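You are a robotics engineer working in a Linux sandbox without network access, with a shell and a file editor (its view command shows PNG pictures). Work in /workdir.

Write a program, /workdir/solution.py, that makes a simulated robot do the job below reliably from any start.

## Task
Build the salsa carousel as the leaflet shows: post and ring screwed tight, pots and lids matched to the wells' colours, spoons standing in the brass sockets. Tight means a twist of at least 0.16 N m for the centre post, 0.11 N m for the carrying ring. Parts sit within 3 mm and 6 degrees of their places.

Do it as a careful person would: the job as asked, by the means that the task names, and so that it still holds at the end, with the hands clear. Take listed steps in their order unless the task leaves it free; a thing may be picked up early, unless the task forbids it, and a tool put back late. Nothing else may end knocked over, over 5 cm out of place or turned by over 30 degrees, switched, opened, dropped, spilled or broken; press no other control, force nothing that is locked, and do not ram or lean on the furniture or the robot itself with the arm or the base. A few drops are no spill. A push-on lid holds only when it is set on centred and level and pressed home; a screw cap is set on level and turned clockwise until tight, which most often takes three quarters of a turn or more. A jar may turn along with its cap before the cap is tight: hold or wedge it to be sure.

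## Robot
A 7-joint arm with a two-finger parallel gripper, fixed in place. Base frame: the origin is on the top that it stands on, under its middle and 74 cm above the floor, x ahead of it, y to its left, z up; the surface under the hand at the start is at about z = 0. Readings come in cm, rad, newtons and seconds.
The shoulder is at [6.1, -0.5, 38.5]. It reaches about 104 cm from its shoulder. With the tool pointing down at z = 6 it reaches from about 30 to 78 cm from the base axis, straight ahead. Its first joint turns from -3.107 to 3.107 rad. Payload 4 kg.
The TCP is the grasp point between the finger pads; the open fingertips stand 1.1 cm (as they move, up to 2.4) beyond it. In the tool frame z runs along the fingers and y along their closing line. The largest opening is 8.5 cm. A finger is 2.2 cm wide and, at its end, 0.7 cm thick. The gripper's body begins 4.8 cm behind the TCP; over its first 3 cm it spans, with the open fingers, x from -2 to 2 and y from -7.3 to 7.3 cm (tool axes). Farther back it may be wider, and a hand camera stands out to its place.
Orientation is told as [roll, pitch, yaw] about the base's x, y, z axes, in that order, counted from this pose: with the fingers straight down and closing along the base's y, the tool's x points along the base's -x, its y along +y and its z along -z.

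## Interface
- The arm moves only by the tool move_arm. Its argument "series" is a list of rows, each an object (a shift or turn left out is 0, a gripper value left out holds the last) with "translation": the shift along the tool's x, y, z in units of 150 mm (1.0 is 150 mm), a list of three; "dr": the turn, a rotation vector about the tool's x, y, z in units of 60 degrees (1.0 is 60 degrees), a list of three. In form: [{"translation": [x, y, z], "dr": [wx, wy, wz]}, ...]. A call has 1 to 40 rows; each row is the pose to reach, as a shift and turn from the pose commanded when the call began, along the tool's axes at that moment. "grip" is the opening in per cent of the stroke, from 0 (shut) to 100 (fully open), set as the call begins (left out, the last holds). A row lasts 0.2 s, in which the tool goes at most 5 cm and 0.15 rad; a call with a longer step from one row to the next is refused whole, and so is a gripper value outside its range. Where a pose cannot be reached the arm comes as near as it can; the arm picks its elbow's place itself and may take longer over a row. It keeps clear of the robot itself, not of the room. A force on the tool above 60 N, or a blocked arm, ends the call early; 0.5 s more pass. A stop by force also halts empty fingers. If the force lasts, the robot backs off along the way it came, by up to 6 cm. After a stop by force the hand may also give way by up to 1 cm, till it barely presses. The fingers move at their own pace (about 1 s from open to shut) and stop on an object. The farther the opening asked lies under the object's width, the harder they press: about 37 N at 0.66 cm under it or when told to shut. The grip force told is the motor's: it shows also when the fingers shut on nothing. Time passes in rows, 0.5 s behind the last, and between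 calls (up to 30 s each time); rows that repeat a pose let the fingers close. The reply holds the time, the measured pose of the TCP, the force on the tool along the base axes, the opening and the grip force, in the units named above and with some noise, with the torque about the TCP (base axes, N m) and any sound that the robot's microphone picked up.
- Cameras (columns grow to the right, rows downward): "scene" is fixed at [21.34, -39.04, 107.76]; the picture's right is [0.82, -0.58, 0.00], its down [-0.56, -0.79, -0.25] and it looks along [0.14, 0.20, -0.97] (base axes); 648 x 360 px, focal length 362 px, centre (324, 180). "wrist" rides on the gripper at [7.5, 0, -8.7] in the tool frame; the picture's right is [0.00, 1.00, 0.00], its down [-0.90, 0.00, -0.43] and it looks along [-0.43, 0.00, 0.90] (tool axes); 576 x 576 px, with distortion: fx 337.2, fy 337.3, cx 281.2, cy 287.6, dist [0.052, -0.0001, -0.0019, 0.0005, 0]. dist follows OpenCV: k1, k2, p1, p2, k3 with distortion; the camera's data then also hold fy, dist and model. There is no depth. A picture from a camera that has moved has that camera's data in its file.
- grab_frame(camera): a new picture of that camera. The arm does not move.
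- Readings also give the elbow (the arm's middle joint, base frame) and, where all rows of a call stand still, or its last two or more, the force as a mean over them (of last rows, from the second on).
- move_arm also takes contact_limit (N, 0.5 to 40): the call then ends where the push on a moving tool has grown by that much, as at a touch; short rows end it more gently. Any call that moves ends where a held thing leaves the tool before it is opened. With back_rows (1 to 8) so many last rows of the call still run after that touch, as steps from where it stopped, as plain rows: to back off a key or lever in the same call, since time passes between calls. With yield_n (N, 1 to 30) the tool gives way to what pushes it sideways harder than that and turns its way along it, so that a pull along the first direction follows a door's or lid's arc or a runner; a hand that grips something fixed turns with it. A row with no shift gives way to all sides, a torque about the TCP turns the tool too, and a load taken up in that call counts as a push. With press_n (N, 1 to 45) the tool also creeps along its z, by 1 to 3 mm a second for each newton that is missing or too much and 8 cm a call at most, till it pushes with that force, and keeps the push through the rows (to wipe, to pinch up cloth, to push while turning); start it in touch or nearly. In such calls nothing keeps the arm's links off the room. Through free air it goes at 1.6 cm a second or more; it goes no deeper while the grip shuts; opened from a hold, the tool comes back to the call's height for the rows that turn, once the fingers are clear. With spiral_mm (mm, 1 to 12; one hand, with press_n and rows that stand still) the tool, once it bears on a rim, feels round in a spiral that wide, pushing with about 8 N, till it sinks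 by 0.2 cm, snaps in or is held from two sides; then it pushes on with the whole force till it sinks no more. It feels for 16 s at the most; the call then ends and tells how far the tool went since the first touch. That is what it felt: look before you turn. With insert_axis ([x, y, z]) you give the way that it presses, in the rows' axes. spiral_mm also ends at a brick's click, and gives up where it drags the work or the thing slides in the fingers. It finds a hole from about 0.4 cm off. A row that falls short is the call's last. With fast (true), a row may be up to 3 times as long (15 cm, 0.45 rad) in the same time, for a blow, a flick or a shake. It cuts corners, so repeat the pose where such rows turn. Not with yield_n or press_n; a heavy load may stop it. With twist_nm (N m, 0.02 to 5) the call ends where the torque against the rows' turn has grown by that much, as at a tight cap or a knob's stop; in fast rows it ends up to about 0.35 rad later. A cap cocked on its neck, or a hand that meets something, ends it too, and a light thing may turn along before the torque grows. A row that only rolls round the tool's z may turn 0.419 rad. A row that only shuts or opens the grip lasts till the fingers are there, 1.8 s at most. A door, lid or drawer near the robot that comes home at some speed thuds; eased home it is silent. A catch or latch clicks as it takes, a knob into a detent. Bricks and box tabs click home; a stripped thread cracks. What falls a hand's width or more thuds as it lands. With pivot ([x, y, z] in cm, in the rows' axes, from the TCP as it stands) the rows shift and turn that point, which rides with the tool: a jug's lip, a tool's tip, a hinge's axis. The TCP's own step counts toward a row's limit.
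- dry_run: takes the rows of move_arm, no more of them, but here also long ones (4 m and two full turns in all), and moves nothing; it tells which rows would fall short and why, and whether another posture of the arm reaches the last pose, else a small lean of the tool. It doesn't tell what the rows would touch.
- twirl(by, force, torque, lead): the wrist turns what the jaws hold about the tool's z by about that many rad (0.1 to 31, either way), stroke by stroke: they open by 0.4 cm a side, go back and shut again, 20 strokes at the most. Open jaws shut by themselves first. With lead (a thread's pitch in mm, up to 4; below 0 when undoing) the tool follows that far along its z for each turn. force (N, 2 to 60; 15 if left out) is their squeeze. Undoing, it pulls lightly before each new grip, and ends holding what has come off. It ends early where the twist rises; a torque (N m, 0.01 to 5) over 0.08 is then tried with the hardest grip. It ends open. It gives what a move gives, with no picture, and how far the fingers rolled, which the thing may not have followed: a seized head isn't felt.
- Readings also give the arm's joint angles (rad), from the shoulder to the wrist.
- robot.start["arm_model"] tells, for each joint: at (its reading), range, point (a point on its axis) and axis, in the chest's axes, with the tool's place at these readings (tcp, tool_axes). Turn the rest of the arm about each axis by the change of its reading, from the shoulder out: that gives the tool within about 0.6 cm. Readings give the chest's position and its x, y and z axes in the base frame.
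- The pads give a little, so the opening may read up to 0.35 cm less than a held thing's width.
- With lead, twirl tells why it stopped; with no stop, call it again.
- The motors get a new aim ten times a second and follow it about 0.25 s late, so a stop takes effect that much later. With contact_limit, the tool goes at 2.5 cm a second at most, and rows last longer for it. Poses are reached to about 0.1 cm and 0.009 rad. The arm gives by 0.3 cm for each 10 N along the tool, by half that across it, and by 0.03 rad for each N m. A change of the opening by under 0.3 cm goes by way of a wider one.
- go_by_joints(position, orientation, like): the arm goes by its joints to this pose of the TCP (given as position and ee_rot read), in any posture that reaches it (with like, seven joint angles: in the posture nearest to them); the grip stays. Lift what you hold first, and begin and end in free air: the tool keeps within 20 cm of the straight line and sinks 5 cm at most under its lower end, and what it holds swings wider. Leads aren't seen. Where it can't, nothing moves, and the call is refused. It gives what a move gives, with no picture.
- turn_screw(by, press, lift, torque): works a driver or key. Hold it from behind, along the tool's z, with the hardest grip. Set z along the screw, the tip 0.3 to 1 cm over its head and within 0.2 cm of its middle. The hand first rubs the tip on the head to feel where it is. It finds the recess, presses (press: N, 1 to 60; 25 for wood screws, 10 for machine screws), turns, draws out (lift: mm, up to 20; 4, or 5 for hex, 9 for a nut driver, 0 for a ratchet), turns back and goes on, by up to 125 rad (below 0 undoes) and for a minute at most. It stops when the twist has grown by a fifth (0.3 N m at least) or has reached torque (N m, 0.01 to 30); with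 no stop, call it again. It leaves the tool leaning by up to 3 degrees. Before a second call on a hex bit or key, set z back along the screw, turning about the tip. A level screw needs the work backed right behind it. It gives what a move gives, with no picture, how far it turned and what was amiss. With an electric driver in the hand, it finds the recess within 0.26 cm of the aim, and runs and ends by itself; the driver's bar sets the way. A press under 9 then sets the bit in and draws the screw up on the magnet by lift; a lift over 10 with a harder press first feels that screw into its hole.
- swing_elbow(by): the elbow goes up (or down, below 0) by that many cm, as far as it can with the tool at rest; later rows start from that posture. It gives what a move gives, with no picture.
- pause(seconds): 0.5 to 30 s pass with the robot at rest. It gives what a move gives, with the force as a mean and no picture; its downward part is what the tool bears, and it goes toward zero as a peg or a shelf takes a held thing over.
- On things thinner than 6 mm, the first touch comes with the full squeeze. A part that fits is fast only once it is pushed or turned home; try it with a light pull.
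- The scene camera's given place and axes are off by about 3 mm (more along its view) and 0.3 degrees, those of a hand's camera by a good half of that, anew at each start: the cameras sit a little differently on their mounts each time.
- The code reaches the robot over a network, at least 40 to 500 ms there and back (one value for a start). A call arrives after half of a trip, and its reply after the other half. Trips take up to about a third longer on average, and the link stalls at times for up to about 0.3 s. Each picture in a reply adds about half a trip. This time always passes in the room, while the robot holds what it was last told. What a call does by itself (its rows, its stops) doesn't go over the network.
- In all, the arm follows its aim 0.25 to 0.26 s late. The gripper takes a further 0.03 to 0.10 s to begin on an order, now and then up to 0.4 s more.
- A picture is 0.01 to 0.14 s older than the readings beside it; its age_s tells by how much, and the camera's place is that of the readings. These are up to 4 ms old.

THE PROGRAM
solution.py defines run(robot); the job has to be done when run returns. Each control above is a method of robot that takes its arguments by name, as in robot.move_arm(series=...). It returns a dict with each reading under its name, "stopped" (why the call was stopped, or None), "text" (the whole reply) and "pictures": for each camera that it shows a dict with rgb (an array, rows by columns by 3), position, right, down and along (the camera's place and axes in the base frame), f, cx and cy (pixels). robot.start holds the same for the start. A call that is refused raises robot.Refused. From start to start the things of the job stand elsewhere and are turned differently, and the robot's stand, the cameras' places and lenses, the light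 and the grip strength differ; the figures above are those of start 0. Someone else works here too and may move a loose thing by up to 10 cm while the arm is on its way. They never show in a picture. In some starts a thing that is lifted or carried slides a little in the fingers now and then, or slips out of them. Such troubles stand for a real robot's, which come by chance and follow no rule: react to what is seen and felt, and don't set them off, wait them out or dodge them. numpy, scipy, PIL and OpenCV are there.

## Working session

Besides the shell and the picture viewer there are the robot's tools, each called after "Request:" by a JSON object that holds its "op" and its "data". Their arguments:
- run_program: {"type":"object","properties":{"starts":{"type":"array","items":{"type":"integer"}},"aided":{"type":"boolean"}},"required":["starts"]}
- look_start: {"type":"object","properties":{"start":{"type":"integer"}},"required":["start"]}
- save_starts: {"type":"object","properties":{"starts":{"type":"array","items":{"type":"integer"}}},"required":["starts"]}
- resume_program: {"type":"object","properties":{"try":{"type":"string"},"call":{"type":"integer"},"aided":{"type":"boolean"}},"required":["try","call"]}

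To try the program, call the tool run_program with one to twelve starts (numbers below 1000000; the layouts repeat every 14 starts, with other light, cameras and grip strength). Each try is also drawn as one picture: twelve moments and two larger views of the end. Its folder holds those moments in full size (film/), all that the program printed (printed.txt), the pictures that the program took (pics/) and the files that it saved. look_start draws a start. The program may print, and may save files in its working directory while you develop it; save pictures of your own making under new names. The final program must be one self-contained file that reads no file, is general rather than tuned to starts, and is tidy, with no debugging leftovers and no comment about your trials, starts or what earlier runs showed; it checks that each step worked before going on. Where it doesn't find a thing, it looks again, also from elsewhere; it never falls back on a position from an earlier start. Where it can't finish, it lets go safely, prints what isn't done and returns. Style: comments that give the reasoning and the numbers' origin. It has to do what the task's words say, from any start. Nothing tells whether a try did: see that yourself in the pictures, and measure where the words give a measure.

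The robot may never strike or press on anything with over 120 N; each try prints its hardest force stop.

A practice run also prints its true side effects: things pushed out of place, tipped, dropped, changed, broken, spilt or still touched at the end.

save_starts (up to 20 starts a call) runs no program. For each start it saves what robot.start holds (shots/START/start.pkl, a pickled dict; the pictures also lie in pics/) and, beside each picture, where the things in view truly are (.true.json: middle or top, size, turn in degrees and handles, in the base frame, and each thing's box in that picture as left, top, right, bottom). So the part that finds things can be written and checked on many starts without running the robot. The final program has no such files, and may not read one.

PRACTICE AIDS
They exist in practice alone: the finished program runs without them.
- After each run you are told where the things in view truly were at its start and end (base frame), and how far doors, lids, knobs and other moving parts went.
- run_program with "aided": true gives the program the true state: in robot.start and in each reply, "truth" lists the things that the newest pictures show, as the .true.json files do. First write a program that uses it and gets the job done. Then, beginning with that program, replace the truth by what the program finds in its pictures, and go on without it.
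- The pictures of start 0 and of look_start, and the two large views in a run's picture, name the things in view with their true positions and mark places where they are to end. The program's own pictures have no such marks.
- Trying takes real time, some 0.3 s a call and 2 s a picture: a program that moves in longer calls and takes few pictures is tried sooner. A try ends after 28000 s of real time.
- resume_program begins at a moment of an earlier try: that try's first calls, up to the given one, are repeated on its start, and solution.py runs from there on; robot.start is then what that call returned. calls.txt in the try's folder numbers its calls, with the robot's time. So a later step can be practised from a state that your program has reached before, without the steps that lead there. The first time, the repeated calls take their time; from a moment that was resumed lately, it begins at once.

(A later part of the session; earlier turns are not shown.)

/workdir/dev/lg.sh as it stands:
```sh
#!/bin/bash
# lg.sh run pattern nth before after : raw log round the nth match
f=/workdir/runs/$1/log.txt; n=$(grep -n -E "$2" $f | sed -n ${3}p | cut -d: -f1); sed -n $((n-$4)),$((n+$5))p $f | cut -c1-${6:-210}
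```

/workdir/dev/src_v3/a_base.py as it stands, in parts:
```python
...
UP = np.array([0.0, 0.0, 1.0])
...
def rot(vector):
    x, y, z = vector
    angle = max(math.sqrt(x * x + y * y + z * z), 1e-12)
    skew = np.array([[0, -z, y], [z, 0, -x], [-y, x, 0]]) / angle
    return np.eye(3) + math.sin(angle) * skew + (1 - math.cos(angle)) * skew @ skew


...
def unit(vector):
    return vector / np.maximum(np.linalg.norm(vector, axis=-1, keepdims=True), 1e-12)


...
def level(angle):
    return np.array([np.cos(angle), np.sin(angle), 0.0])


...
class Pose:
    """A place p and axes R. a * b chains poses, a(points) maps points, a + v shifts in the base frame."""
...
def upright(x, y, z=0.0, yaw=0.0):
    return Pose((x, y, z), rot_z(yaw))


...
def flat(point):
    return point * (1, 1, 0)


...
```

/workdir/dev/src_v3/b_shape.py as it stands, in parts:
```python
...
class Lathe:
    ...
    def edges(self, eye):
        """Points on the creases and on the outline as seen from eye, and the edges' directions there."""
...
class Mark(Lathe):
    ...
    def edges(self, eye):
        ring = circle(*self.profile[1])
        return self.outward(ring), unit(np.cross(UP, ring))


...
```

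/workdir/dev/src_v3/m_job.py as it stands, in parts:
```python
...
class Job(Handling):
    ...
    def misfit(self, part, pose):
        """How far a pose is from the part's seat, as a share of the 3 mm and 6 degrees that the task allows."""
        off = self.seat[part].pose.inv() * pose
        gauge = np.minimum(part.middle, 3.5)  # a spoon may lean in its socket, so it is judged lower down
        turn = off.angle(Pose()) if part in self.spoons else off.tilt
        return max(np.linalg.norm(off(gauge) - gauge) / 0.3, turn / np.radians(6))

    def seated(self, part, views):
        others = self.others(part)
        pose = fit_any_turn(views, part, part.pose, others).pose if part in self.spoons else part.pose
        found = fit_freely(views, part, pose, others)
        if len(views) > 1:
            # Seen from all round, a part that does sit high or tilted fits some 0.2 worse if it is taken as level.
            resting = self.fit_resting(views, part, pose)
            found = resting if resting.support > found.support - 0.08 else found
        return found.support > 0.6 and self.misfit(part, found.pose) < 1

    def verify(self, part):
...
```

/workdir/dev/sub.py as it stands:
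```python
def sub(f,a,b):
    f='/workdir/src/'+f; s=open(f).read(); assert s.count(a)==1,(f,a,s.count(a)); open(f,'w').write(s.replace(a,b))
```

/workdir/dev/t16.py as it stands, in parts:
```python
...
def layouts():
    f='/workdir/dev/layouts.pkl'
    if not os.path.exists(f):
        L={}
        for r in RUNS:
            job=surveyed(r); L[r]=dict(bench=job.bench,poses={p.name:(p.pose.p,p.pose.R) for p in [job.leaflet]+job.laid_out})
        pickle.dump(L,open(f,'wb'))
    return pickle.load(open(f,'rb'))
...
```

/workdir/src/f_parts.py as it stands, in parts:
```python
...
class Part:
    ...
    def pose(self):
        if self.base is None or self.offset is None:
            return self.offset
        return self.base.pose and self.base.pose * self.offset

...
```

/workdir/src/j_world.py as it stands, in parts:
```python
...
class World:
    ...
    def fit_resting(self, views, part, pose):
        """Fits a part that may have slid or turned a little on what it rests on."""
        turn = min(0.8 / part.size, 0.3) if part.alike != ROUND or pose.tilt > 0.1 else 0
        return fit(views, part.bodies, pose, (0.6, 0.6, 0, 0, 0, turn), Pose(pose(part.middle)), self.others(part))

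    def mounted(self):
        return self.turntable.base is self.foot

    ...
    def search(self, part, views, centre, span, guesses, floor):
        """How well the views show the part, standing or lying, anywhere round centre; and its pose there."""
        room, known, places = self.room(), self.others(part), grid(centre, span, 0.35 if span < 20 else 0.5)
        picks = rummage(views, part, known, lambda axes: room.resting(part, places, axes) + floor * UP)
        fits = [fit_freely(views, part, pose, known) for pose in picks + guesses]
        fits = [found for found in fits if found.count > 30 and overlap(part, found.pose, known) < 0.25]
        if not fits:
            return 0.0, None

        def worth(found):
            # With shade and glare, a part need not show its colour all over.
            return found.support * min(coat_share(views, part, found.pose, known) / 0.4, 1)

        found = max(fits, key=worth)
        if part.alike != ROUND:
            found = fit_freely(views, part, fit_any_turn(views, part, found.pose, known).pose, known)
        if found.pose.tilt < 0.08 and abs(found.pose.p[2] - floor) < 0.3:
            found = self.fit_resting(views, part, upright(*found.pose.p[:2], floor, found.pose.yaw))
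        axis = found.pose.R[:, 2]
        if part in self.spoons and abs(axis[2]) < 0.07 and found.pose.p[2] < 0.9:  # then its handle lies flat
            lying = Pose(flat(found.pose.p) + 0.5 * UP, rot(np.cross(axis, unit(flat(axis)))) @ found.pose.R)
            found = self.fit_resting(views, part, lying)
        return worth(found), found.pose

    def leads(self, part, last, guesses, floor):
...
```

View /tmp/a.png

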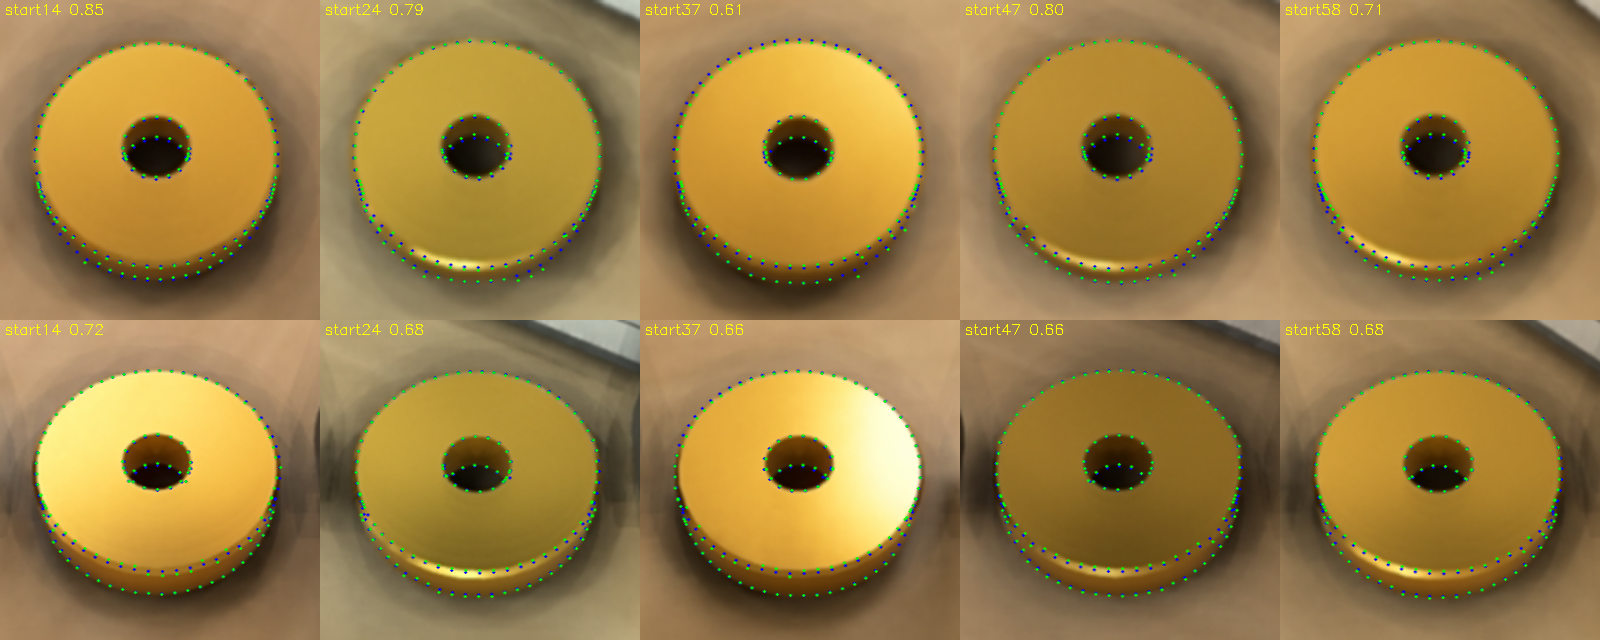

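```bash
cd /workdir/dev; cat > /tmp/p.py <<'E'
import sys; sys.path.insert(0,'/workdir/dev')
from sub import sub
sub('j_world.py',"""    def mounted(self):
""","""    def fit_level(self, views, part, pose, free):
        \"\"\"Fits a part as resting at pose, unless its free fit is clearly better. Views tell height and tilt poorly.

        Seen from all round, a part that does sit high or tilted fits some 0.2 worse. Brass mirrors false edges.
        \"\"\"
        resting = self.fit_resting(views, part, pose)
        return resting if resting.support > free.support - (0.25 if part in (self.bearing, self.ring) else 0.1) else free

    def mounted(self):
""")
sub('j_world.py',"""        if found.pose.tilt < 0.08 and abs(found.pose.p[2] - floor) < 0.3:
            found = self.fit_resting(views, part, upright(*found.pose.p[:2], floor, found.pose.yaw))
        axis = found.pose.R[:, 2]
        if part in self.spoons and abs(axis[2]) < 0.07 and found.pose.p[2] < 0.9:  # then its handle lies flat
            lying = Pose(flat(found.pose.p) + 0.5 * UP, rot(np.cross(axis, unit(flat(axis)))) @ found.pose.R)
            found = self.fit_resting(views, part, lying)
        return worth(found), found.pose
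""","""        score, pose, axis = worth(found), found.pose, found.pose.R[:, 2]
        middle = pose(part.middle)
        rests = [upright(*middle[:2], floor)] + [guess for guess in guesses if guess.tilt < 0.001]
        rests = [upright(*middle[:2], rest.p[2], pose.yaw) for rest in rests
                 if pose.tilt < 0.25 and np.linalg.norm(rest(part.middle) - middle) < 0.6]
        if part in self.spoons and abs(axis[2]) < 0.07 and middle[2] < 0.9:  # its handle lies flat on the table
            rests = [Pose(flat(pose.p) + 0.5 * UP, rot(np.cross(axis, unit(flat(axis)))) @ pose.R)]
        return score, self.fit_level(views, part, rests[0], found).pose if rests else pose
""")
sub('m_job.py',"""        if len(views) > 1:
            # Seen from all round, a part that does sit high or tilted fits some 0.2 worse if it is taken as level.
            resting = self.fit_resting(views, part, pose)
            found = resting if resting.support > found.support - 0.08 else found
        return found.support > 0.6 and self.misfit(part, found.pose) < 1
""","""        if len(views) > 1:
            found = self.fit_level(views, part, pose, found)
        return found.support > 0.55 and self.misfit(part, found.pose) < 1
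""")
E
python /tmp/p.py; cd ..; dev/lg.sh 021_start56 "PRINT spoon 1: it does not" 1 34 0 175 | grep -v "look$"; echo; dev/lg.sh 021_start58 "PRINT spoon 3: it does not" 1 32 42 175 | grep -v "look$"
```

```text
LIFT spoon 1
  c 563 move_ 5  [72.83,-12.17,14.96] [-0.0,0.3,2.8] F [0.1,1.0,0.1] T -0.01 w 0.8 j [-0.0,0.1,0.6,-0.3] t 1130.8  
SET_IN spoon 1
  c 564 move_ 1  [72.78,-12.27,16.83] [0.0,0.3,2.8] F [0.2,0.5,0.1] T 0.02 w 0.8 j [-0.0,0.1,0.7,-0.3] t 1132.2  
  c 565 move_ 21  [29.49,-2.36,22.62] [0.0,0.25,1.1] F [0.4,-0.8,-0.2] T 0.02 w 0.8 j [0.7,0.0,0.7,-2.1] t 1137.3  
  c 566 move_ 1  [29.4,-2.4,20.63] [-0.0,0.25,1.1] F [-1.0,-0.2,0.9] T 0.03 w 0.8 j [0.7,-0.0,0.6,-2.1] t 1138.3  
  measure_held spoon 1 True 0.36/13 0.82/11  [29.64,-1.8,9.28] err [-0.09,0.07,-0.13] yaw -0.2 tilt 2.8/3 hand [-3.51,0.06,10.83][0.299,0.0,-0.954] 
  confirm turntable  0.80/374  [36.02,-5.91,2.8] err [-0.08,-0.01,0.03] yaw -0.2 tilt 0.0/0  
  c 568 move_ 1 {'contact_limit': 5} [29.39,-2.52,18.63] [-0.0,0.3,1.1] F [-0.4,-0.1,0.1] T -0.03 w 0.8 j [0.7,-0.0,0.6,-2.1] t 1140.6  
  c 569 move_ 1  [29.39,-2.62,18.51] [0.0,0.31,1.1] F [0.6,1.4,-0.7] T -0.03 w 0.8 j [0.7,-0.0,0.6,-2.1] t 1141.5  
  c 570 move_ 1  [29.51,-2.59,18.52] [0.0,0.31,1.1] F [0.1,-0.4,-1.2] T -0.02 w 0.8 j [0.7,-0.0,0.6,-2.1] t 1142.5  
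  c 571 move_ 10 {'contact_limit': 5} [29.49,-2.74,17.78] [0.0,0.31,1.1] F [-0.1,-0.4,3.4] T 0.0 w 0.8 j [0.6,-0.0,0.5,-2.1] t 1144.3 STOP row 5: the force on the tool changed
  c 572 move_ 2 {'press_n': 8, 'spiral_mm': 3, 'insert_axis': [-0.3006718451167426, -0.0005704591104010605, 0.9537274852548273]} [29.68,-2.74,17.44] [0.01,0.3,1.09] F [-0.3,0.
  c 573 move_ 7 {'contact_limit': 5} [29.65,-2.82,17.38] [0.0,0.3,1.09] F [-0.7,-0.9,2.0] T -0.01 w 0.8 j [0.7,-0.1,0.5,-2.0] t 1162.7 STOP row 3: the force on the tool change
  c 574 move_ 2 {'press_n': 8, 'spiral_mm': 3, 'insert_axis': [-0.29743028732559273, -0.006683150189665893, 0.9547201473127913]} [29.69,-3.05,17.06] [0.0,0.3,1.08] F [-0.5,0.3
  c 575 move_ 6 {'contact_limit': 5} [29.7,-3.0,17.14] [0.0,0.3,1.09] F [-0.1,-0.1,4.2] T 0.02 w 0.8 j [0.7,-0.1,0.5,-2.0] t 1181.4 STOP row 2: the force on the tool changed b
  c 576 move_ 2 {'press_n': 8, 'spiral_mm': 3, 'insert_axis': [-0.2955202066613395, -0.0028660051683645216, 0.955332190114629]} [29.7,-2.82,16.86] [-0.0,0.31,1.07] F [-0.6,0.2
  c 577 move_ 5 {'contact_limit': 5} [29.75,-2.77,16.94] [-0.0,0.31,1.08] F [-0.1,0.1,4.3] T -0.01 w 0.8 j [0.7,-0.1,0.5,-2.0] t 1199.8 STOP row 2: the force on the tool chang
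  c 578 move_ 6  [29.61,-2.82,20.95] [-0.0,0.31,1.09] F [0.0,-0.1,0.6] T -0.01 w 0.8 j [0.8,-0.0,0.7,-2.1] t 1201.7  
  measure_held spoon 1 True 0.40/10 1.00/8 0.17/69 (62 fits)  [31.66,1.21,11.83] err [0.75,1.8,0.56] yaw -0.5 tilt 28.8/1 BIG hand [-7.07,0.04,7.31][0.725,-0.0,-0.689] 
  confirm turntable  0.78/326  [36.05,-5.94,2.8] err [-0.05,-0.04,0.03] yaw -0.4 tilt 0.0/0  
  c 580 move_ 1  [29.65,-2.83,21.98] [-0.0,0.31,1.09] F [-0.1,0.0,-0.4] T -0.02 w 0.8 j [0.8,0.0,0.7,-2.1] t 1204.6  
  c 581 move_ 19  [29.76,-2.25,28.98] [0.0,0.8,1.11] F [0.7,-0.9,0.1] T 0.03 w 0.8 j [1.0,0.1,1.2,-2.3] t 1209.4  
  c 582 move_ 4  [29.61,-2.24,19.5] [0.0,0.81,1.1] F [0.2,-0.2,0.5] T 0.0 w 0.8 j [0.8,-0.0,1.0,-2.3] t 1211.0  
  measure_held spoon 1 False   [29.31,-2.57,9.38] err [0.71,1.81,-0.42] yaw -0.7 tilt 0.2/29 BIG hand [-7.07,0.04,7.31][0.725,-0.0,-0.689] 
  confirm turntable  0.88/127  [36.02,-5.95,2.8] err [-0.08,-0.05,0.03] yaw -0.5 tilt 0.0/0  
  c 584 move_ 2 {'contact_limit': 5} [29.56,-2.12,17.31] [0.0,0.81,1.1] F [0.5,-0.4,-0.4] T 0.03 w 0.8 j [0.8,-0.1,0.9,-2.3] t 1213.3  
  c 585 move_ 1  [29.65,-2.12,17.35] [0.0,0.81,1.1] F [-0.6,0.1,-0.3] T -0.02 w 0.8 j [0.8,-0.1,0.9,-2.3] t 1214.3  
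  c 586 move_ 1  [29.62,-2.11,17.22] [0.0,0.81,1.1] F [0.8,0.8,-0.4] T -0.02 w 0.8 j [0.8,-0.1,0.9,-2.3] t 1215.4  
  c 587 move_ 10 {'contact_limit': 5} [29.7,-2.15,13.73] [0.0,0.81,1.1] F [-0.2,-0.8,-0.8] T -0.01 w 0.8 j [0.7,-0.1,0.9,-2.3] t 1218.2  
  c 588 move_ 8  [29.83,-2.13,19.91] [0.0,0.81,1.1] F [-0.8,0.1,-0.8] T 0.03 w 0.8 j [0.8,-0.0,1.0,-2.3] t 1220.6  
PRINT spoon 1: it does not go into its seat

  c 566 move_ 2  [58.89,39.24,14.97] [-0.0,0.25,-3.0] F [-0.6,-0.6,0.5] T -0.02 w 2.57 j [0.3,-0.2,0.7,-0.4] t 986.2  
  c 567 move_ 2 {'contact_limit': 4} [59.47,39.52,11.51] [-0.0,0.25,-3.0] F [-0.6,0.0,-0.4] T -0.01 w 2.57 j [0.3,-0.2,0.7,-0.4] t 988.3  
  confirm spoon 3  0.73/156 0.87/58 0.57/60 (10 fits)  [59.48,39.49,0.6] err [-0.12,-0.01,0.0] yaw -0.1 tilt 0.0/0  
  c 569 move_ 1  [59.44,39.55,11.49] [-0.0,0.25,-3.0] F [-0.4,-0.6,0.1] T -0.02 w 2.57 j [0.3,-0.2,0.7,-0.4] t 989.7  
  c 570 move_ 1  [59.44,39.37,11.45] [-0.0,0.25,-3.0] F [0.7,-0.6,-0.4] T 0.03 w 2.57 j [0.3,-0.2,0.7,-0.4] t 990.5  
  c 571 move_ 1 {'grip': 0.0} [59.49,39.44,11.58] [-0.0,0.25,-3.0] F [-0.2,0.1,0.6] T 0.0 w 0.79 j [0.3,-0.2,0.7,-0.4] t 991.8  
LIFT spoon 3
  c 572 move_ 4  [59.37,39.48,14.83] [-0.0,0.25,-3.0] F [-0.4,0.3,-0.3] T 0.0 w 0.79 j [0.3,-0.2,0.7,-0.4] t 993.2  
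SET_IN spoon 3
  c 573 move_ 1  [59.43,39.54,17.04] [0.0,0.25,-3.0] F [0.6,0.0,-0.2] T -0.02 w 0.79 j [0.4,-0.2,0.8,-0.4] t 994.2  
  c 574 move_ 11  [38.76,22.26,20.72] [0.0,0.25,-1.79] F [0.3,-0.2,0.4] T 0.0 w 0.79 j [-0.4,-0.1,0.4,0.9] t 997.0  
  measure_held spoon 3 True 0.53/15 0.86/16  [38.7,22.14,9.23] err [-0.01,-0.23,-0.47] yaw -0.7 tilt 0.7/0 hand [-3.0,-0.03,11.12][0.235,-0.0,-0.972] 
  confirm turntable  0.89/333  [31.62,23.9,2.8] err [0.02,-0.0,0.03] yaw 0.3 tilt 0.0/0  
  c 576 move_ 1 {'contact_limit': 5} [38.95,22.64,18.7] [0.0,0.24,-1.79] F [-0.4,-0.2,-0.8] T 0.0 w 0.79 j [-0.3,-0.1,0.4,0.9] t 999.0  
  c 577 move_ 1  [38.94,22.64,18.67] [0.0,0.24,-1.79] F [-0.5,0.6,0.0] T -0.02 w 0.79 j [-0.3,-0.1,0.4,0.9] t 999.8  
  c 578 move_ 1  [38.94,22.64,18.68] [0.0,0.24,-1.79] F [0.0,-0.4,0.1] T 0.01 w 0.79 j [-0.3,-0.1,0.4,0.9] t 1000.6  
  c 579 move_ 10 {'contact_limit': 5} [39.12,22.57,17.55] [0.0,0.24,-1.79] F [-0.3,-0.1,2.7] T 0.0 w 0.79 j [-0.3,-0.1,0.3,0.9] t 1002.4 STOP row 6: the force on the tool chan
  c 580 move_ 2 {'press_n': 8, 'spiral_mm': 3, 'insert_axis': [-0.23469951901244462, -1.7915035865952788e-08, 0.9720679687014315]} [38.95,22.49,15.03] [0.0,0.24,-1.81] F [0.2,
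  c 581 move_ 1 {'contact_limit': 5} [38.95,22.5,15.02] [0.0,0.24,-1.81] F [-0.4,0.1,4.2] T 0.01 w 0.79 j [-0.3,-0.0,0.2,0.9] t 1019.0  
  c 582 move_ 8  [38.97,22.44,21.01] [0.0,0.24,-1.81] F [-0.2,-0.1,0.3] T 0.02 w 0.79 j [-0.4,-0.1,0.4,0.9] t 1021.2  
  measure_held spoon 3 True 0.72/14 0.79/17  [38.81,22.12,9.07] err [-0.12,-0.47,-1.03] yaw -0.8 tilt 1.0/1 BIG hand [-3.2,-0.12,11.54][0.217,-0.0,-0.976] 
  confirm turntable  0.91/324  [31.59,23.91,2.8] err [-0.01,0.01,0.03] yaw 0.2 tilt 0.0/0  
  c 584 move_ 1 {'contact_limit': 5} [39.07,23.02,18.93] [0.0,0.22,-1.78] F [-0.7,0.4,-0.3] T -0.01 w 0.79 j [-0.3,-0.0,0.4,0.9] t 1023.2  
  c 585 move_ 1  [39.08,23.02,18.98] [0.0,0.22,-1.78] F [0.7,-0.3,0.2] T -0.01 w 0.79 j [-0.3,-0.0,0.4,0.9] t 1024.0  
  c 586 move_ 1  [39.1,22.99,19.08] [-0.0,0.22,-1.78] F [0.2,-0.3,0.7] T -0.03 w 0.79 j [-0.3,-0.0,0.4,0.9] t 1024.8  
  c 587 move_ 10 {'contact_limit': 5} [39.11,22.99,17.39] [0.0,0.22,-1.78] F [0.6,-0.4,3.1] T -0.01 w 0.79 j [-0.3,-0.0,0.4,0.9] t 1026.9 STOP row 7: the force on the tool cha
  c 588 move_ 2 {'press_n': 8, 'spiral_mm': 3, 'insert_axis': [-0.2159790006107144, 0.001172006594265535, 0.9763973052480944]} [38.94,22.52,14.96] [0.01,0.22,-1.77] F [0.0,0.0
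  c 589 move_ 2 {'contact_limit': 5} [38.93,22.45,15.3] [0.01,0.22,-1.77] F [-0.5,0.4,-1.0] T 0.03 w 0.79 j [-0.3,0.0,0.3,0.9] t 1039.7  
  c 590 move_ 8  [38.96,22.42,21.49] [0.01,0.22,-1.77] F [-0.8,0.6,0.1] T -0.02 w 0.79 j [-0.4,-0.0,0.5,0.9] t 1041.9  
PRINT spoon 3: it does not go into its seat
RECOVER 
PUT_DOWN spoon 3
  measure_held spoon 3 False 0.86/16  [38.88,21.92,9.49] err [-0.2,-0.41,-1.11] yaw -0.8 tilt 0.9/1 BIG hand [-3.12,-0.16,11.57][0.207,-0.0,-0.978] 
SET_IN spoon 3
  c 592 move_ 15  [39.46,22.09,21.54] [-0.0,0.21,2.94] F [-0.7,-0.6,-0.2] T 0.01 w 0.79 j [0.4,-0.0,0.5,-0.8] t 1046.1  
  measure_held spoon 3 True 0.69/17 0.80/24  [39.5,22.2,9.52] err [-0.16,0.06,-1.19] yaw -0.8 tilt 3.8/2 hand [-2.54,-0.12,11.75][0.141,-0.0,-0.99] 
  confirm turntable  0.85/200  [31.61,23.92,2.8] err [0.01,0.02,0.03] yaw -0.2 tilt 0.0/0  
  c 594 move_ 2 {'contact_limit': 5} [39.71,22.09,19.0] [0.0,0.14,2.93] F [0.3,0.0,-0.1] T 0.02 w 0.79 j [0.3,-0.1,0.5,-0.7] t 1048.1  
  c 595 move_ 1  [39.72,22.08,19.04] [0.0,0.14,2.93] F [-0.4,-0.9,-1.0] T -0.01 w 0.79 j [0.3,-0.1,0.5,-0.7] t 1048.9  
  c 596 move_ 1  [39.7,22.04,19.17] [0.0,0.14,2.93] F [-0.2,-0.4,0.7] T 0.0 w 0.79 j [0.3,-0.1,0.5,-0.7] t 1049.8  
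  c 597 move_ 10 {'contact_limit': 5} [39.65,21.99,15.5] [0.0,0.14,2.93] F [0.2,0.9,0.2] T 0.02 w 0.79 j [0.3,-0.2,0.4,-0.7] t 1052.4  
  c 598 move_ 8  [39.74,22.12,21.66] [0.0,0.14,2.93] F [0.1,0.0,-0.6] T 0.0 w 0.79 j [0.4,-0.1,0.6,-0.7] t 1054.6  
  measure_held spoon 3 True 0.59/21 0.84/17  [38.58,22.46,10.23] err [-0.32,0.08,-0.68] yaw -0.1 tilt 4.3/5 BIG hand [-2.87,-0.08,11.15][0.216,-0.0,-0.976] 
  confirm turntable  0.82/221  [31.59,23.94,2.8] err [-0.01,0.04,0.03] yaw 0.3 tilt 0.0/0  
  c 600 move_ 2 {'contact_limit': 5} [39.22,22.16,18.77] [0.0,0.21,2.92] F [0.1,0.4,0.2] T -0.01 w 0.79 j [0.4,-0.1,0.4,-0.8] t 1056.9  
  c 601 move_ 1  [39.19,22.12,18.63] [0.0,0.21,2.92] F [-0.1,-0.5,0.6] T 0.0 w 0.79 j [0.4,-0.1,0.4,-0.8] t 1057.7  
  c 602 move_ 10 {'contact_limit': 5} [39.2,22.17,17.32] [-0.0,0.22,2.92] F [0.8,0.2,3.2] T 0.01 w 0.79 j [0.4,-0.1,0.4,-0.8] t 1059.7 STOP row 6: the force on the tool change
  c 603 move_ 2 {'press_n': 8, 'spiral_mm': 3, 'insert_axis': [-0.21504258836586923, -7.057043754510347e-07, 0.9766046719058891]} [39.23,22.32,17.07] [0.0,0.21,2.91] F [-0.3,-
  c 604 move_ 6 {'contact_limit': 5} [39.41,22.32,17.14] [0.0,0.22,2.92] F [-0.2,-0.4,3.0] T -0.02 w 0.79 j [0.4,-0.1,0.4,-0.8] t 1078.0 STOP row 3: the force on the tool chan
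  c 605 move_ 2 {'press_n': 8, 'spiral_mm': 3, 'insert_axis': [-0.2055248734342185, -0.0019573024798306797, 0.9786499350466699]} [39.6,22.1,16.96] [-0.01,0.22,2.9] F [-0.1,-0.
  c 606 move_ 5 {'contact_limit': 5} [39.56,22.12,17.01] [-0.02,0.22,2.91] F [-0.7,-0.3,3.5] T 0.02 w 0.79 j [0.4,-0.1,0.3,-0.8] t 1096.4 STOP row 3: the force on the tool cha
  c 607 move_ 2 {'press_n': 8, 'spiral_mm': 3, 'insert_axis': [-0.22018098021923355, 0.011705227532793613, 0.9753888063731833]} [39.87,22.18,16.83] [-0.02,0.22,2.89] F [-0.1,-
  c 608 move_ 5 {'contact_limit': 5} [39.99,22.17,16.89] [-0.02,0.22,2.91] F [0.7,-0.2,3.0] T 0.01 w 0.79 j [0.4,-0.1,0.3,-0.8] t 1115.0 STOP row 3: the force on the tool chan
LET_GO spoon 3
  c 609 move_ 1 {'grip': 21.1} [39.92,22.1,16.78] [-0.02,0.22,2.91] F [-0.1,-0.0,1.0] T 0.02 w 1.78 j [0.4,-0.1,0.3,-0.8] t 1116.0  
  c 610 move_ 3  [38.5,22.23,22.61] [-0.02,0.22,2.91] F [0.0,0.8,-0.4] T 0.01 w 1.78 j [0.5,-0.0,0.5,-0.9] t 1117.3  
  c 611 move_ 5  [24.78,24.97,22.37] [0.0,0.4,2.96] F [-0.5,0.9,0.1] T -0.02 w 1.78 j [0.0,0.8,0.6,-2.2] t 1120.3  
  c 612 move_ 1  [25.0,24.95,21.68] [0.0,0.4,2.96] F [0.1,-0.4,-0.3] T 0.0 w 1.78 j [0.0,0.8,0.6,-2.2] t 1121.1  
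  confirm turntable  0.86/355  [31.62,23.98,2.8] err [0.02,0.08,0.03] yaw 0.3 tilt 0.0/0  
TAKE spoon 3
  c 614 move_ 1 {'grip': 30.6} [25.0,24.95,21.68] [0.0,0.4,2.97] F [-0.3,-0.3,-0.1] T 0.02 w 2.54 j [0.0,0.8,0.6,-2.2] t 1122.7  
  c 615 move_ 1  [25.05,25.02,21.83] [0.0,0.4,2.97] F [0.4,0.5,-0.2] T 0.0 w 2.54 j [0.0,0.8,0.6,-2.2] t 1123.5  
  c 616 move_ 5  [38.89,22.52,22.0] [0.0,0.0,2.96] F [-0.6,1.0,0.3] T 0.01 w 2.54 j [-0.5,0.3,0.8,-1.1] t 1125.6  
  confirm spoon 3  0.82/309 0.82/309 0.41/63 (10 fits)  [39.12,22.55,4.2] err [-5.98,-4.95,9.1] yaw 48.4 tilt 0.0/90 BIG  
  c 618 move_ 1 {'grip': 30.6} [38.87,22.52,21.99] [0.0,0.0,2.96] F [-0.2,-0.2,-0.1] T -0.02 w 2.54 j [-0.5,0.3,0.8,-1.1] t 1127.2  
  c 619 move_ 15  [39.9,22.5,21.96] [-0.12,-0.01,-1.69] F [0.2,0.0,-0.3] T -0.03 w 2.54 j [-0.9,0.6,1.0,0.3] t 1130.8  
  c 620 move_ 15  [40.89,22.47,21.79] [0.0,0.24,-0.06] F [-0.2,0.2,0.0] T -0.02 w 2.54 j [-1.3,0.8,1.4,1.8] t 1134.5  
```

```bash
cd /workdir; ls; ls src dev; wc -l src/*; cp -r src dev/src_v4; cat dev/mk.sh
```

```text
__pycache__
dev
pics
runs
shots
solution.py
src
start0
dev:
cams.pkl
cams.py
dims.pkl
dims.py
dv.py
exp1.py
exp2.py
exp3.py
exp4.py
exp5.py
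exp6.py
geo.py
layouts.pkl
leaf.png
leaf0.png
lg.sh
lib0.py
lib1.py
m1.png
m2.png
mk.sh
models0.py
mont.py
montage.py
moves.py
o0.txt
o1.txt
pp.sh
q.py
scene_m0.png
scene_m12.png
scene_m6.png
spir.py
src_v1
src_v2
src_v3
st.py
stats.py
sub.py
t1.py
t10.py
t11.py
t12.py
t13.py
t14.py
t15.py
t16.py
t17.py
t18.py
t19.py
t2.py
t3.py
t4.py
t5.py
t6.py
t7.py
t8.py
t9.py
wrist_m0.png
wrist_m12.png
wrist_m6.png
z.png
z8.png

src:
a_base.py
b_shape.py
c_hand.py
d_view.py
e_fit.py
f_parts.py
g_detect.py
h_arm.py
j_world.py
k_handling.py
m_job.py
z_dev.py
  111 src/a_base.py
  133 src/b_shape.py
   43 src/c_hand.py
   64 src/d_view.py
  152 src/e_fit.py
  176 src/f_parts.py
  171 src/g_detect.py
  236 src/h_arm.py
  278 src/j_world.py
  284 src/k_handling.py
  242 src/m_job.py
   71 src/z_dev.py
 1961 total
#!/bin/bash
# dev build: core + harness (+ optional experiment file); "final" builds the core alone
cd /workdir/src
if [ "$1" = final ]; then cat [a-y]_*.py > ../solution.py; else cat [a-z]_*.py $1 > ../solution.py; fi
python -m py_compile ../solution.py && wc -l ../solution.py
```

```bash
cd /workdir; cat src/k_handling.py
```

```text
# ---------------------------------------------------------------- taking things and setting them down

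PADS = Pose((0, 0, 1.2))  # the middle of the shut fingers' pads, in the tool's axes
LEAN = 1.15               # the most that the hand may lean; the wrist is then still 13 cm over the TCP
PITCHES = np.linspace(-0.8, 0.8, 11)


class Seat(collections.namedtuple('Seat', 'base offset')):
    @property
    def pose(self):
        return self.base.pose * self.offset

    def spun(self):
        return [Seat(self.base, self.offset * spin(k * 2 * PI / ROUND)) for k in range(ROUND)]


def way_out(part):
    """The shift that takes a part from under the robot's plate, so far that it can rise past it."""
    out = flat(part.pose.p - np.clip(part.pose.p, PLATE.middle - PLATE.half, PLATE.middle + PLATE.half))
    return unit(out) * max(part.radius + 2.0 - np.linalg.norm(out), 0)


class Handling(World):

    def merit(self, room, tool, width):
        """How good a pose of the hand is: room round the fingers first, then ease for the arm. Below 0 it is bad."""
        gap, slack = room.gap(tool(self.hand(width))), ease(tool)
        if tool.tilt < PI - FAR_LEAN:  # it arrives upright, and takes up its lean on the spot
            lean = swing(tool.R[:, 2])
            slack = min(slack, *(ease(Pose(tool.p + 9 * UP, rot(-k / 4 * lean) @ tool.R)) + 0.5 for k in range(5)))
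        return min(gap, 1.5) + 3 * min(gap, 0) + 0.1 * min(slack, 4) + 5 * min(slack, 0)

    def best_seat(self, room, part, seats, grip):
        def worth(seat):
            tool = seat.pose * grip
            # With the camera on the outer side, the seat stays in view below the part.
            outward = flat(tool.p - self.foot.pose.p) @ tool.R[:, 0] / 6 if seat.base.rides_on(self.foot) else 0
            # A screw is set on with the wrist wound back.
            return (self.merit(room, tool, part.girth + 1.0) + 0.4 * outward
                    - 0.03 * abs(wrist_angles(tool)[1] - (5.3 if part.torque else PI)))

        return best((worth(seat), seat) for seat in seats)

    def top_grips(self, part, seats):
        """The grips from above, in the part's axes, each with how well it suits the taking and one of the seats."""
        room = self.room(part)
        for grip in part.grips:
            tools = [part.pose * turn * grip for turn in part.spins()]
            take, tool = best((self.merit(room, tool, part.girth + 1.8) - 0.02 * abs(wrist_angles(tool)[1] - PI), tool)
                              for tool in tools)
            if take > -1.5:
                give = self.best_seat(room, part, seats, grip)[0]
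                yield min(take, give) + 0.3 * (take + give) - (PI - grip.tilt), part.pose.inv() * tool, part.girth

    def righting(self, part, grip, girth):
        """The lean of the hand that sets the part upright, or from its head on its side; None if there is none."""
        slant = np.arctan2(-grip.R[2, 0], -grip.R[2, 2])  # the part's tilt under an upright hand
        for lean in np.clip(-slant, -LEAN, LEAN) * np.linspace(1, 0.5, 16):
            tool = Pose(R=hand_axes(0, lean))
            stood = tool * grip.inv()
            if tool(self.hand(girth))[:, 2].min() > stood(part.skin)[:, 2].min() + 0.3 * abs(lean):
                return tool if stood.tilt < part.steady or part.pose.tilt > 2.7 and stood.tilt < 1.75 else None
        return None

    def side_grips(self, part, pose, room):
        """The grips from all round that the hand can come straight down to, each with its use and its width.

        One that is square across the part and leans toward its top can right it. Others, of no use, only move it.
        """
        own, skin, axis = Room(pose(part.skin)), pose(part.skin), pose.R[:, 2]
        for (rank, height), turn, pitch in itertools.product(enumerate(part.waists), range(16), PITCHES):
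            waist = Pose(pose(height * UP), hand_axes(heading(axis) + turn * PI / 8, pitch))
            x, y, z = waist.inv()(skin).T
            across = y[(np.abs(x) < 1.1) & (z < 1.2)]
            girth, skew = np.ptp(across), abs(axis @ waist.R[:, 1])
            # The fingertips go 1.2 cm past the waist, as far as what lies below lets them.
            tool = waist * Pose((0, across.min() + girth / 2, 1.2 - fingertip(girth)))
            tips = self.hand(girth)[self.hand(girth)[:, 2] > fingertip(girth) - 0.1]
            tool += max(room.rise(tool(tips), 0.25) + 0.15, 0) * UP
            fits = girth < STROKE - 1.4 and own.rise(tool(self.hand(girth + 1.4)), 0.25) < 0
            if fits and tool(tips)[:, 2].min() < waist.p[2] - 0.1:
                grip = pose.inv() * tool
                lean = skew < 0.1 and self.righting(part, grip, girth)
                use = 6 - 3 * min((lean * grip.inv()).tilt, 0.8) + lean.tilt - PI if lean else -3 * skew
                in_view = grip.R[2, 0] < 0  # the camera is on the side of the part's foot
                yield use + in_view - 0.5 * rank - 0.5 * abs(pitch), grip, girth

    def judged(self, room, pose, grips):
        """Those of the side grips that the hand has room for, each with its worth."""
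        for use, grip, girth in grips:
            merit = self.merit(room, pose * grip, girth + 1.2)
            if merit > -1.5:
                yield use + merit + 10 * min(merit - 0.4, 0), grip, girth

    def stays(self, part):
        """Measures the part in a new picture; tells whether it is about as it was thought to be."""
        before = part.pose
        self.confirm(part, [self.look()])
        return part.pose.distance(before) < 0.8 and part.pose.angle(before) < 0.4

    def approach(self, part, grip, back):
        """Brings the open fingers round the part, coming in against back; tells whether the grip still suits it."""
        arm = self.arm
        self.go(part.pose * grip + 7 * back)
        if not self.stays(part):
            return False
        arm.line(part.pose * grip + 3.5 * back)
        arm.line(part.pose * grip, contact_limit=4)
        if arm.pose.distance(part.pose * grip) > 0.5:
            part.lose()
            raise Trouble('the fingers met something')
        # Things get moved while the arm is on its way, so the last word is a picture from between the fingers.
        if not self.stays(part):
            arm.shift(7 * back)
            return False
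        arm.settle(part.pose * grip)
        return True

    def take(self, part, seats=()):
        """Grips a part from above, so that it can go into one of the seats; or else in any way, to put it down."""
        arm = self.arm
        for _ in range(3):
            room = self.room(part)
            grips = list(self.top_grips(part, seats) if seats
                         else self.judged(room, part.pose, self.side_grips(part, part.pose, room)))
            if not grips:
                part.lose()
                raise Trouble('there is no room for the hand')
            _, grip, girth = best(grips)
            arm.grip(girth + (1.8 if seats else 1.2))
            if self.approach(part, grip, -part.pose.R @ grip.R[:, 2] if seats else UP):
                break
        else:
            raise Trouble('it keeps changing its place')
        arm.grip(0)
        if not (girth - 0.35 if seats else 0.3) < arm.width < girth + 0.35:
            part.lose()
            raise Trouble('the fingers did not close on it as they should')
        # The pads centre and align the part across themselves; along them the hand's small miss stays in the grip.
        miss = arm.pose.inv() * part.pose * grip
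        part.base, part.offset = arm, Pose(miss.p * (1, 0, 1), rot(rotvec(miss.R) * (0, 1, 0))) * grip.inv()
        arm.load, arm.load_width = part, arm.width

    def lift(self, part):
        self.arm.shift((3.2 if part in self.spoons else 0.8) * UP, step=1.0)
        out = way_out(part)
        if out.any() and not self.arm.shift(out, contact_limit=8):
            raise Trouble('it does not come out from under the plate')

    def measure_held(self, part, view, doubt=False):
        """Finds how the part sits in the fingers; tells whether it has slid along the pads or swung between them."""
        views, before = [view.from_hand()], part.offset
        if part.tilts is LONG_TILT and before.R[0, 2] > 0.45:
            return False  # its top points at the camera, and it shows too little to go by

        def worth(found):
            return found.support - 1 / np.sqrt(found.count + 1)  # few edges are easily matched by chance

        def slid(x, z, pitch):
            start = PADS * Pose((x, 0, z), rot([0, pitch, 0])) * PADS.inv() * before
            return fit(views, part.bodies, start, (0.5, 0.12, 0.6, 0, 0.12, 0), PADS)

        # One view tells depth poorly, so a wide search has to be clearly better than the grip as it was made.
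        found = fit(views, part.bodies, before, (0.08, 0.08, 0.08, 0, 0.012, 0), PADS)
        if found.support < 0.75 and part is self.turntable:  # the hub's facets twist it as the fingers shut
            before = max(found, fit_any_turn(views, part, before, ()), key=worth).pose
            found = fit(views, part.bodies, before, (0.08, 0.08, 0.08, 0, 0.012, 0), PADS)
        if found.support < 0.7 or doubt:
            wide = slid(0, 0, 0)
            if wide.support < 0.75:
                starts = itertools.product((0, -0.8, 0.8), (0, 1, 2, 3), (0, -0.22, 0.22, -0.44, 0.44))
                wide = max(itertools.starmap(slid, starts), key=worth)
            if worth(wide) > worth(found) + (0.03 if doubt else 0.1):
                found = wide
        part.offset = found.pose if found.support > 0.5 else before
        return part.offset.distance(before) > 0.35 or part.offset.angle(before) > 0.05

    def set_in(self, part, seats):
        """Carries the held part over the handiest of the seats, lines it up by sight, and lowers it in."""
        arm, doubt = self.arm, False
        seat = self.best_seat(self.room(), part, seats, part.offset.inv())[1]

        def tool(height):
            return seat.pose * part.offset.inv() + (part.travel + height) * UP

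        for _ in range(5):
            view = self.look(tool(part.depth + 3))
            slid = self.measure_held(part, view, doubt)
            if slid and part.torque:
                raise Trouble('it has slid in the fingers')  # it has to turn about the hand's own axis
            if part is not self.turntable:  # that one hides the foot
                self.confirm(seat.base, [view])
            if slid and (arm.aim.distance(tool(part.depth + 3)) > 0.8 or arm.aim.angle(tool(0)) > 0.1):
                seat = self.best_seat(self.room(), part, seats, part.offset.inv())[1]
                continue
            if arm.line(tool(part.depth + 0.5), contact_limit=5):
                arm.settle(tool(part.depth + 0.5))
                if self.lower(part, tool(0).p[2]):
                    return seat
            arm.shift((tool(part.depth + 3).p[2] - arm.aim.p[2]) * UP, step=1.0)
            if doubt:
                break
            doubt = True
        raise Trouble('it does not go into its seat')

    def lower(self, part, home):
        """Lowers till touch, and feels for the opening if that is on a rim; tells whether the hand got to home."""
        arm, above = self.arm, self.arm.aim
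        for attempt in range(4):
            if arm.shift((home - 0.7 - arm.aim.p[2]) * UP, step=0.5, contact_limit=5, touching=True):
                return False
            high = arm.pose.p[2] - home
            if high < min(part.depth / 2, 0.45) or high > part.depth + 0.4 or attempt == 3:
                break
            if above.tilt < PI - FAR_LEAN:  # held from the side, it would swing away under a steady push
                arm.line(above)
                arm.settle(above + 0.18 * level(attempt * 2 * PI / 3))
            else:
                arm.rows([arm.aim] * 2, press_n=8, spiral_mm=3, insert_axis=(-UP @ arm.aim.R).tolist())
                arm.aim = arm.pose
        return -0.5 < high < part.depth / 2

    def back_off(self):
        self.arm.grip(self.arm.width + 1.0)
        self.arm.line(backed(self.arm.aim, 6))

    def let_go(self, part, pose, base=None):
        self.arm.load = None
        part.put(pose, base)
        self.back_off()

    def clear_spots(self, room, part):
        """A choice of the places on the table that are least crowded, and off where the turntable is to be."""
        places = np.array([place for place in grid(BASE_AXIS, 66, 1.0) if self.overhang(place) < -2])
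        footprint = np.vstack([circle(r, 0, 36) for r in np.linspace(0.5, part.size, 8)])
        crowd = np.sum(room.tops[1.5][room.cells(places[:, None] + footprint)] > 0, 1)
        if self.foot.pose and part is not self.turntable:
            crowd += np.linalg.norm(places - self.foot.pose.p, axis=1) < self.turntable.radius + part.size + 2
            crowd += (places - self.foot.pose.p) @ self.leaflet.pose.R[:, 0] < -8  # the plate and mast are there
        return thinned(places[crowd == crowd.min()], 60)

    def spoon_holes(self):
        """The empty sockets and holes of the block."""
        seats = [Seat(self.turntable, upright(*socket[:2], 1.4)) for socket in SOCKETS]
        seats += [Seat(self.block, upright(*hole[:2], 0.6)) for hole in HOLES]
        taken = [spoon.pose for spoon in self.spoons if spoon.pose and spoon is not self.arm.load]
        return [seat for seat in seats if seat.base.pose and all(seat.pose.distance(pose) > 1.5 for pose in taken)]

    def stances(self, room, part, attitude):
        """Where the hand can set the part down at this attitude, each with a worth that takes in the next grip."""
        rest = attitude * part.offset
        drop = -flat(rest(part.middle)) - rest(part.skin)[:, 2].min() * UP
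        grips = [(0, part.grips[0], part.girth + 0.6)]
        if rest.tilt > part.steady + 0.05:
            grips = sorted(self.side_grips(part, rest + drop, Room(np.zeros((1, 3)))), key=lambda grip: -grip[0])[:6]
        for spot, turn in itertools.product(self.clear_spots(room, part), range(16)):
            tool = upright(*spot, turn * PI / 8) * (attitude + drop)
            now = min(self.merit(room, pose, self.arm.width + 1.0) for pose in (tool + 0.5 * UP, backed(tool, 6)))
            later = [worth for worth, _, _ in self.judged(room, tool * part.offset, grips if now > 0 else ())]
            yield 3 * now + max(later, default=-20) - max(grips[0][0], 0) - 0.03 * tool.distance(self.arm.aim), tool

    def put_down(self, part):
        """Sets the held part down: upright if the hand can lean that far, else so that a next grip can right it."""
        arm = self.arm
        self.measure_held(part, self.look())
        room, grip = self.room(), part.offset.inv()
        righted = self.righting(part, grip, arm.width)
        if righted and part in self.spoons:  # it would hardly stand by itself
            seats, righted = [seat for hole in self.spoon_holes() for seat in hole.spun()], None
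            try:
                if self.best_seat(room, part, seats, grip)[0] > 0:
                    seat = self.set_in(part, seats)
                    return self.let_go(part, seat.pose, seat.base)
            except Trouble:  # if it is still in the hand, it goes on the table after all, for a fresh grip
                if not arm.load:
                    raise
        options = list(self.stances(room, part, Pose(R=arm.aim.R)))
        options += [(worth + 8, tool) for worth, tool in (self.stances(room, part, righted) if righted else ())]
        self.go(best(options)[1] + 3 * UP)
        arm.shift(-4.5 * UP, step=0.5, contact_limit=4, touching=True)
        self.let_go(part, part.pose)
        part.lose()  # it may have rolled or toppled
```

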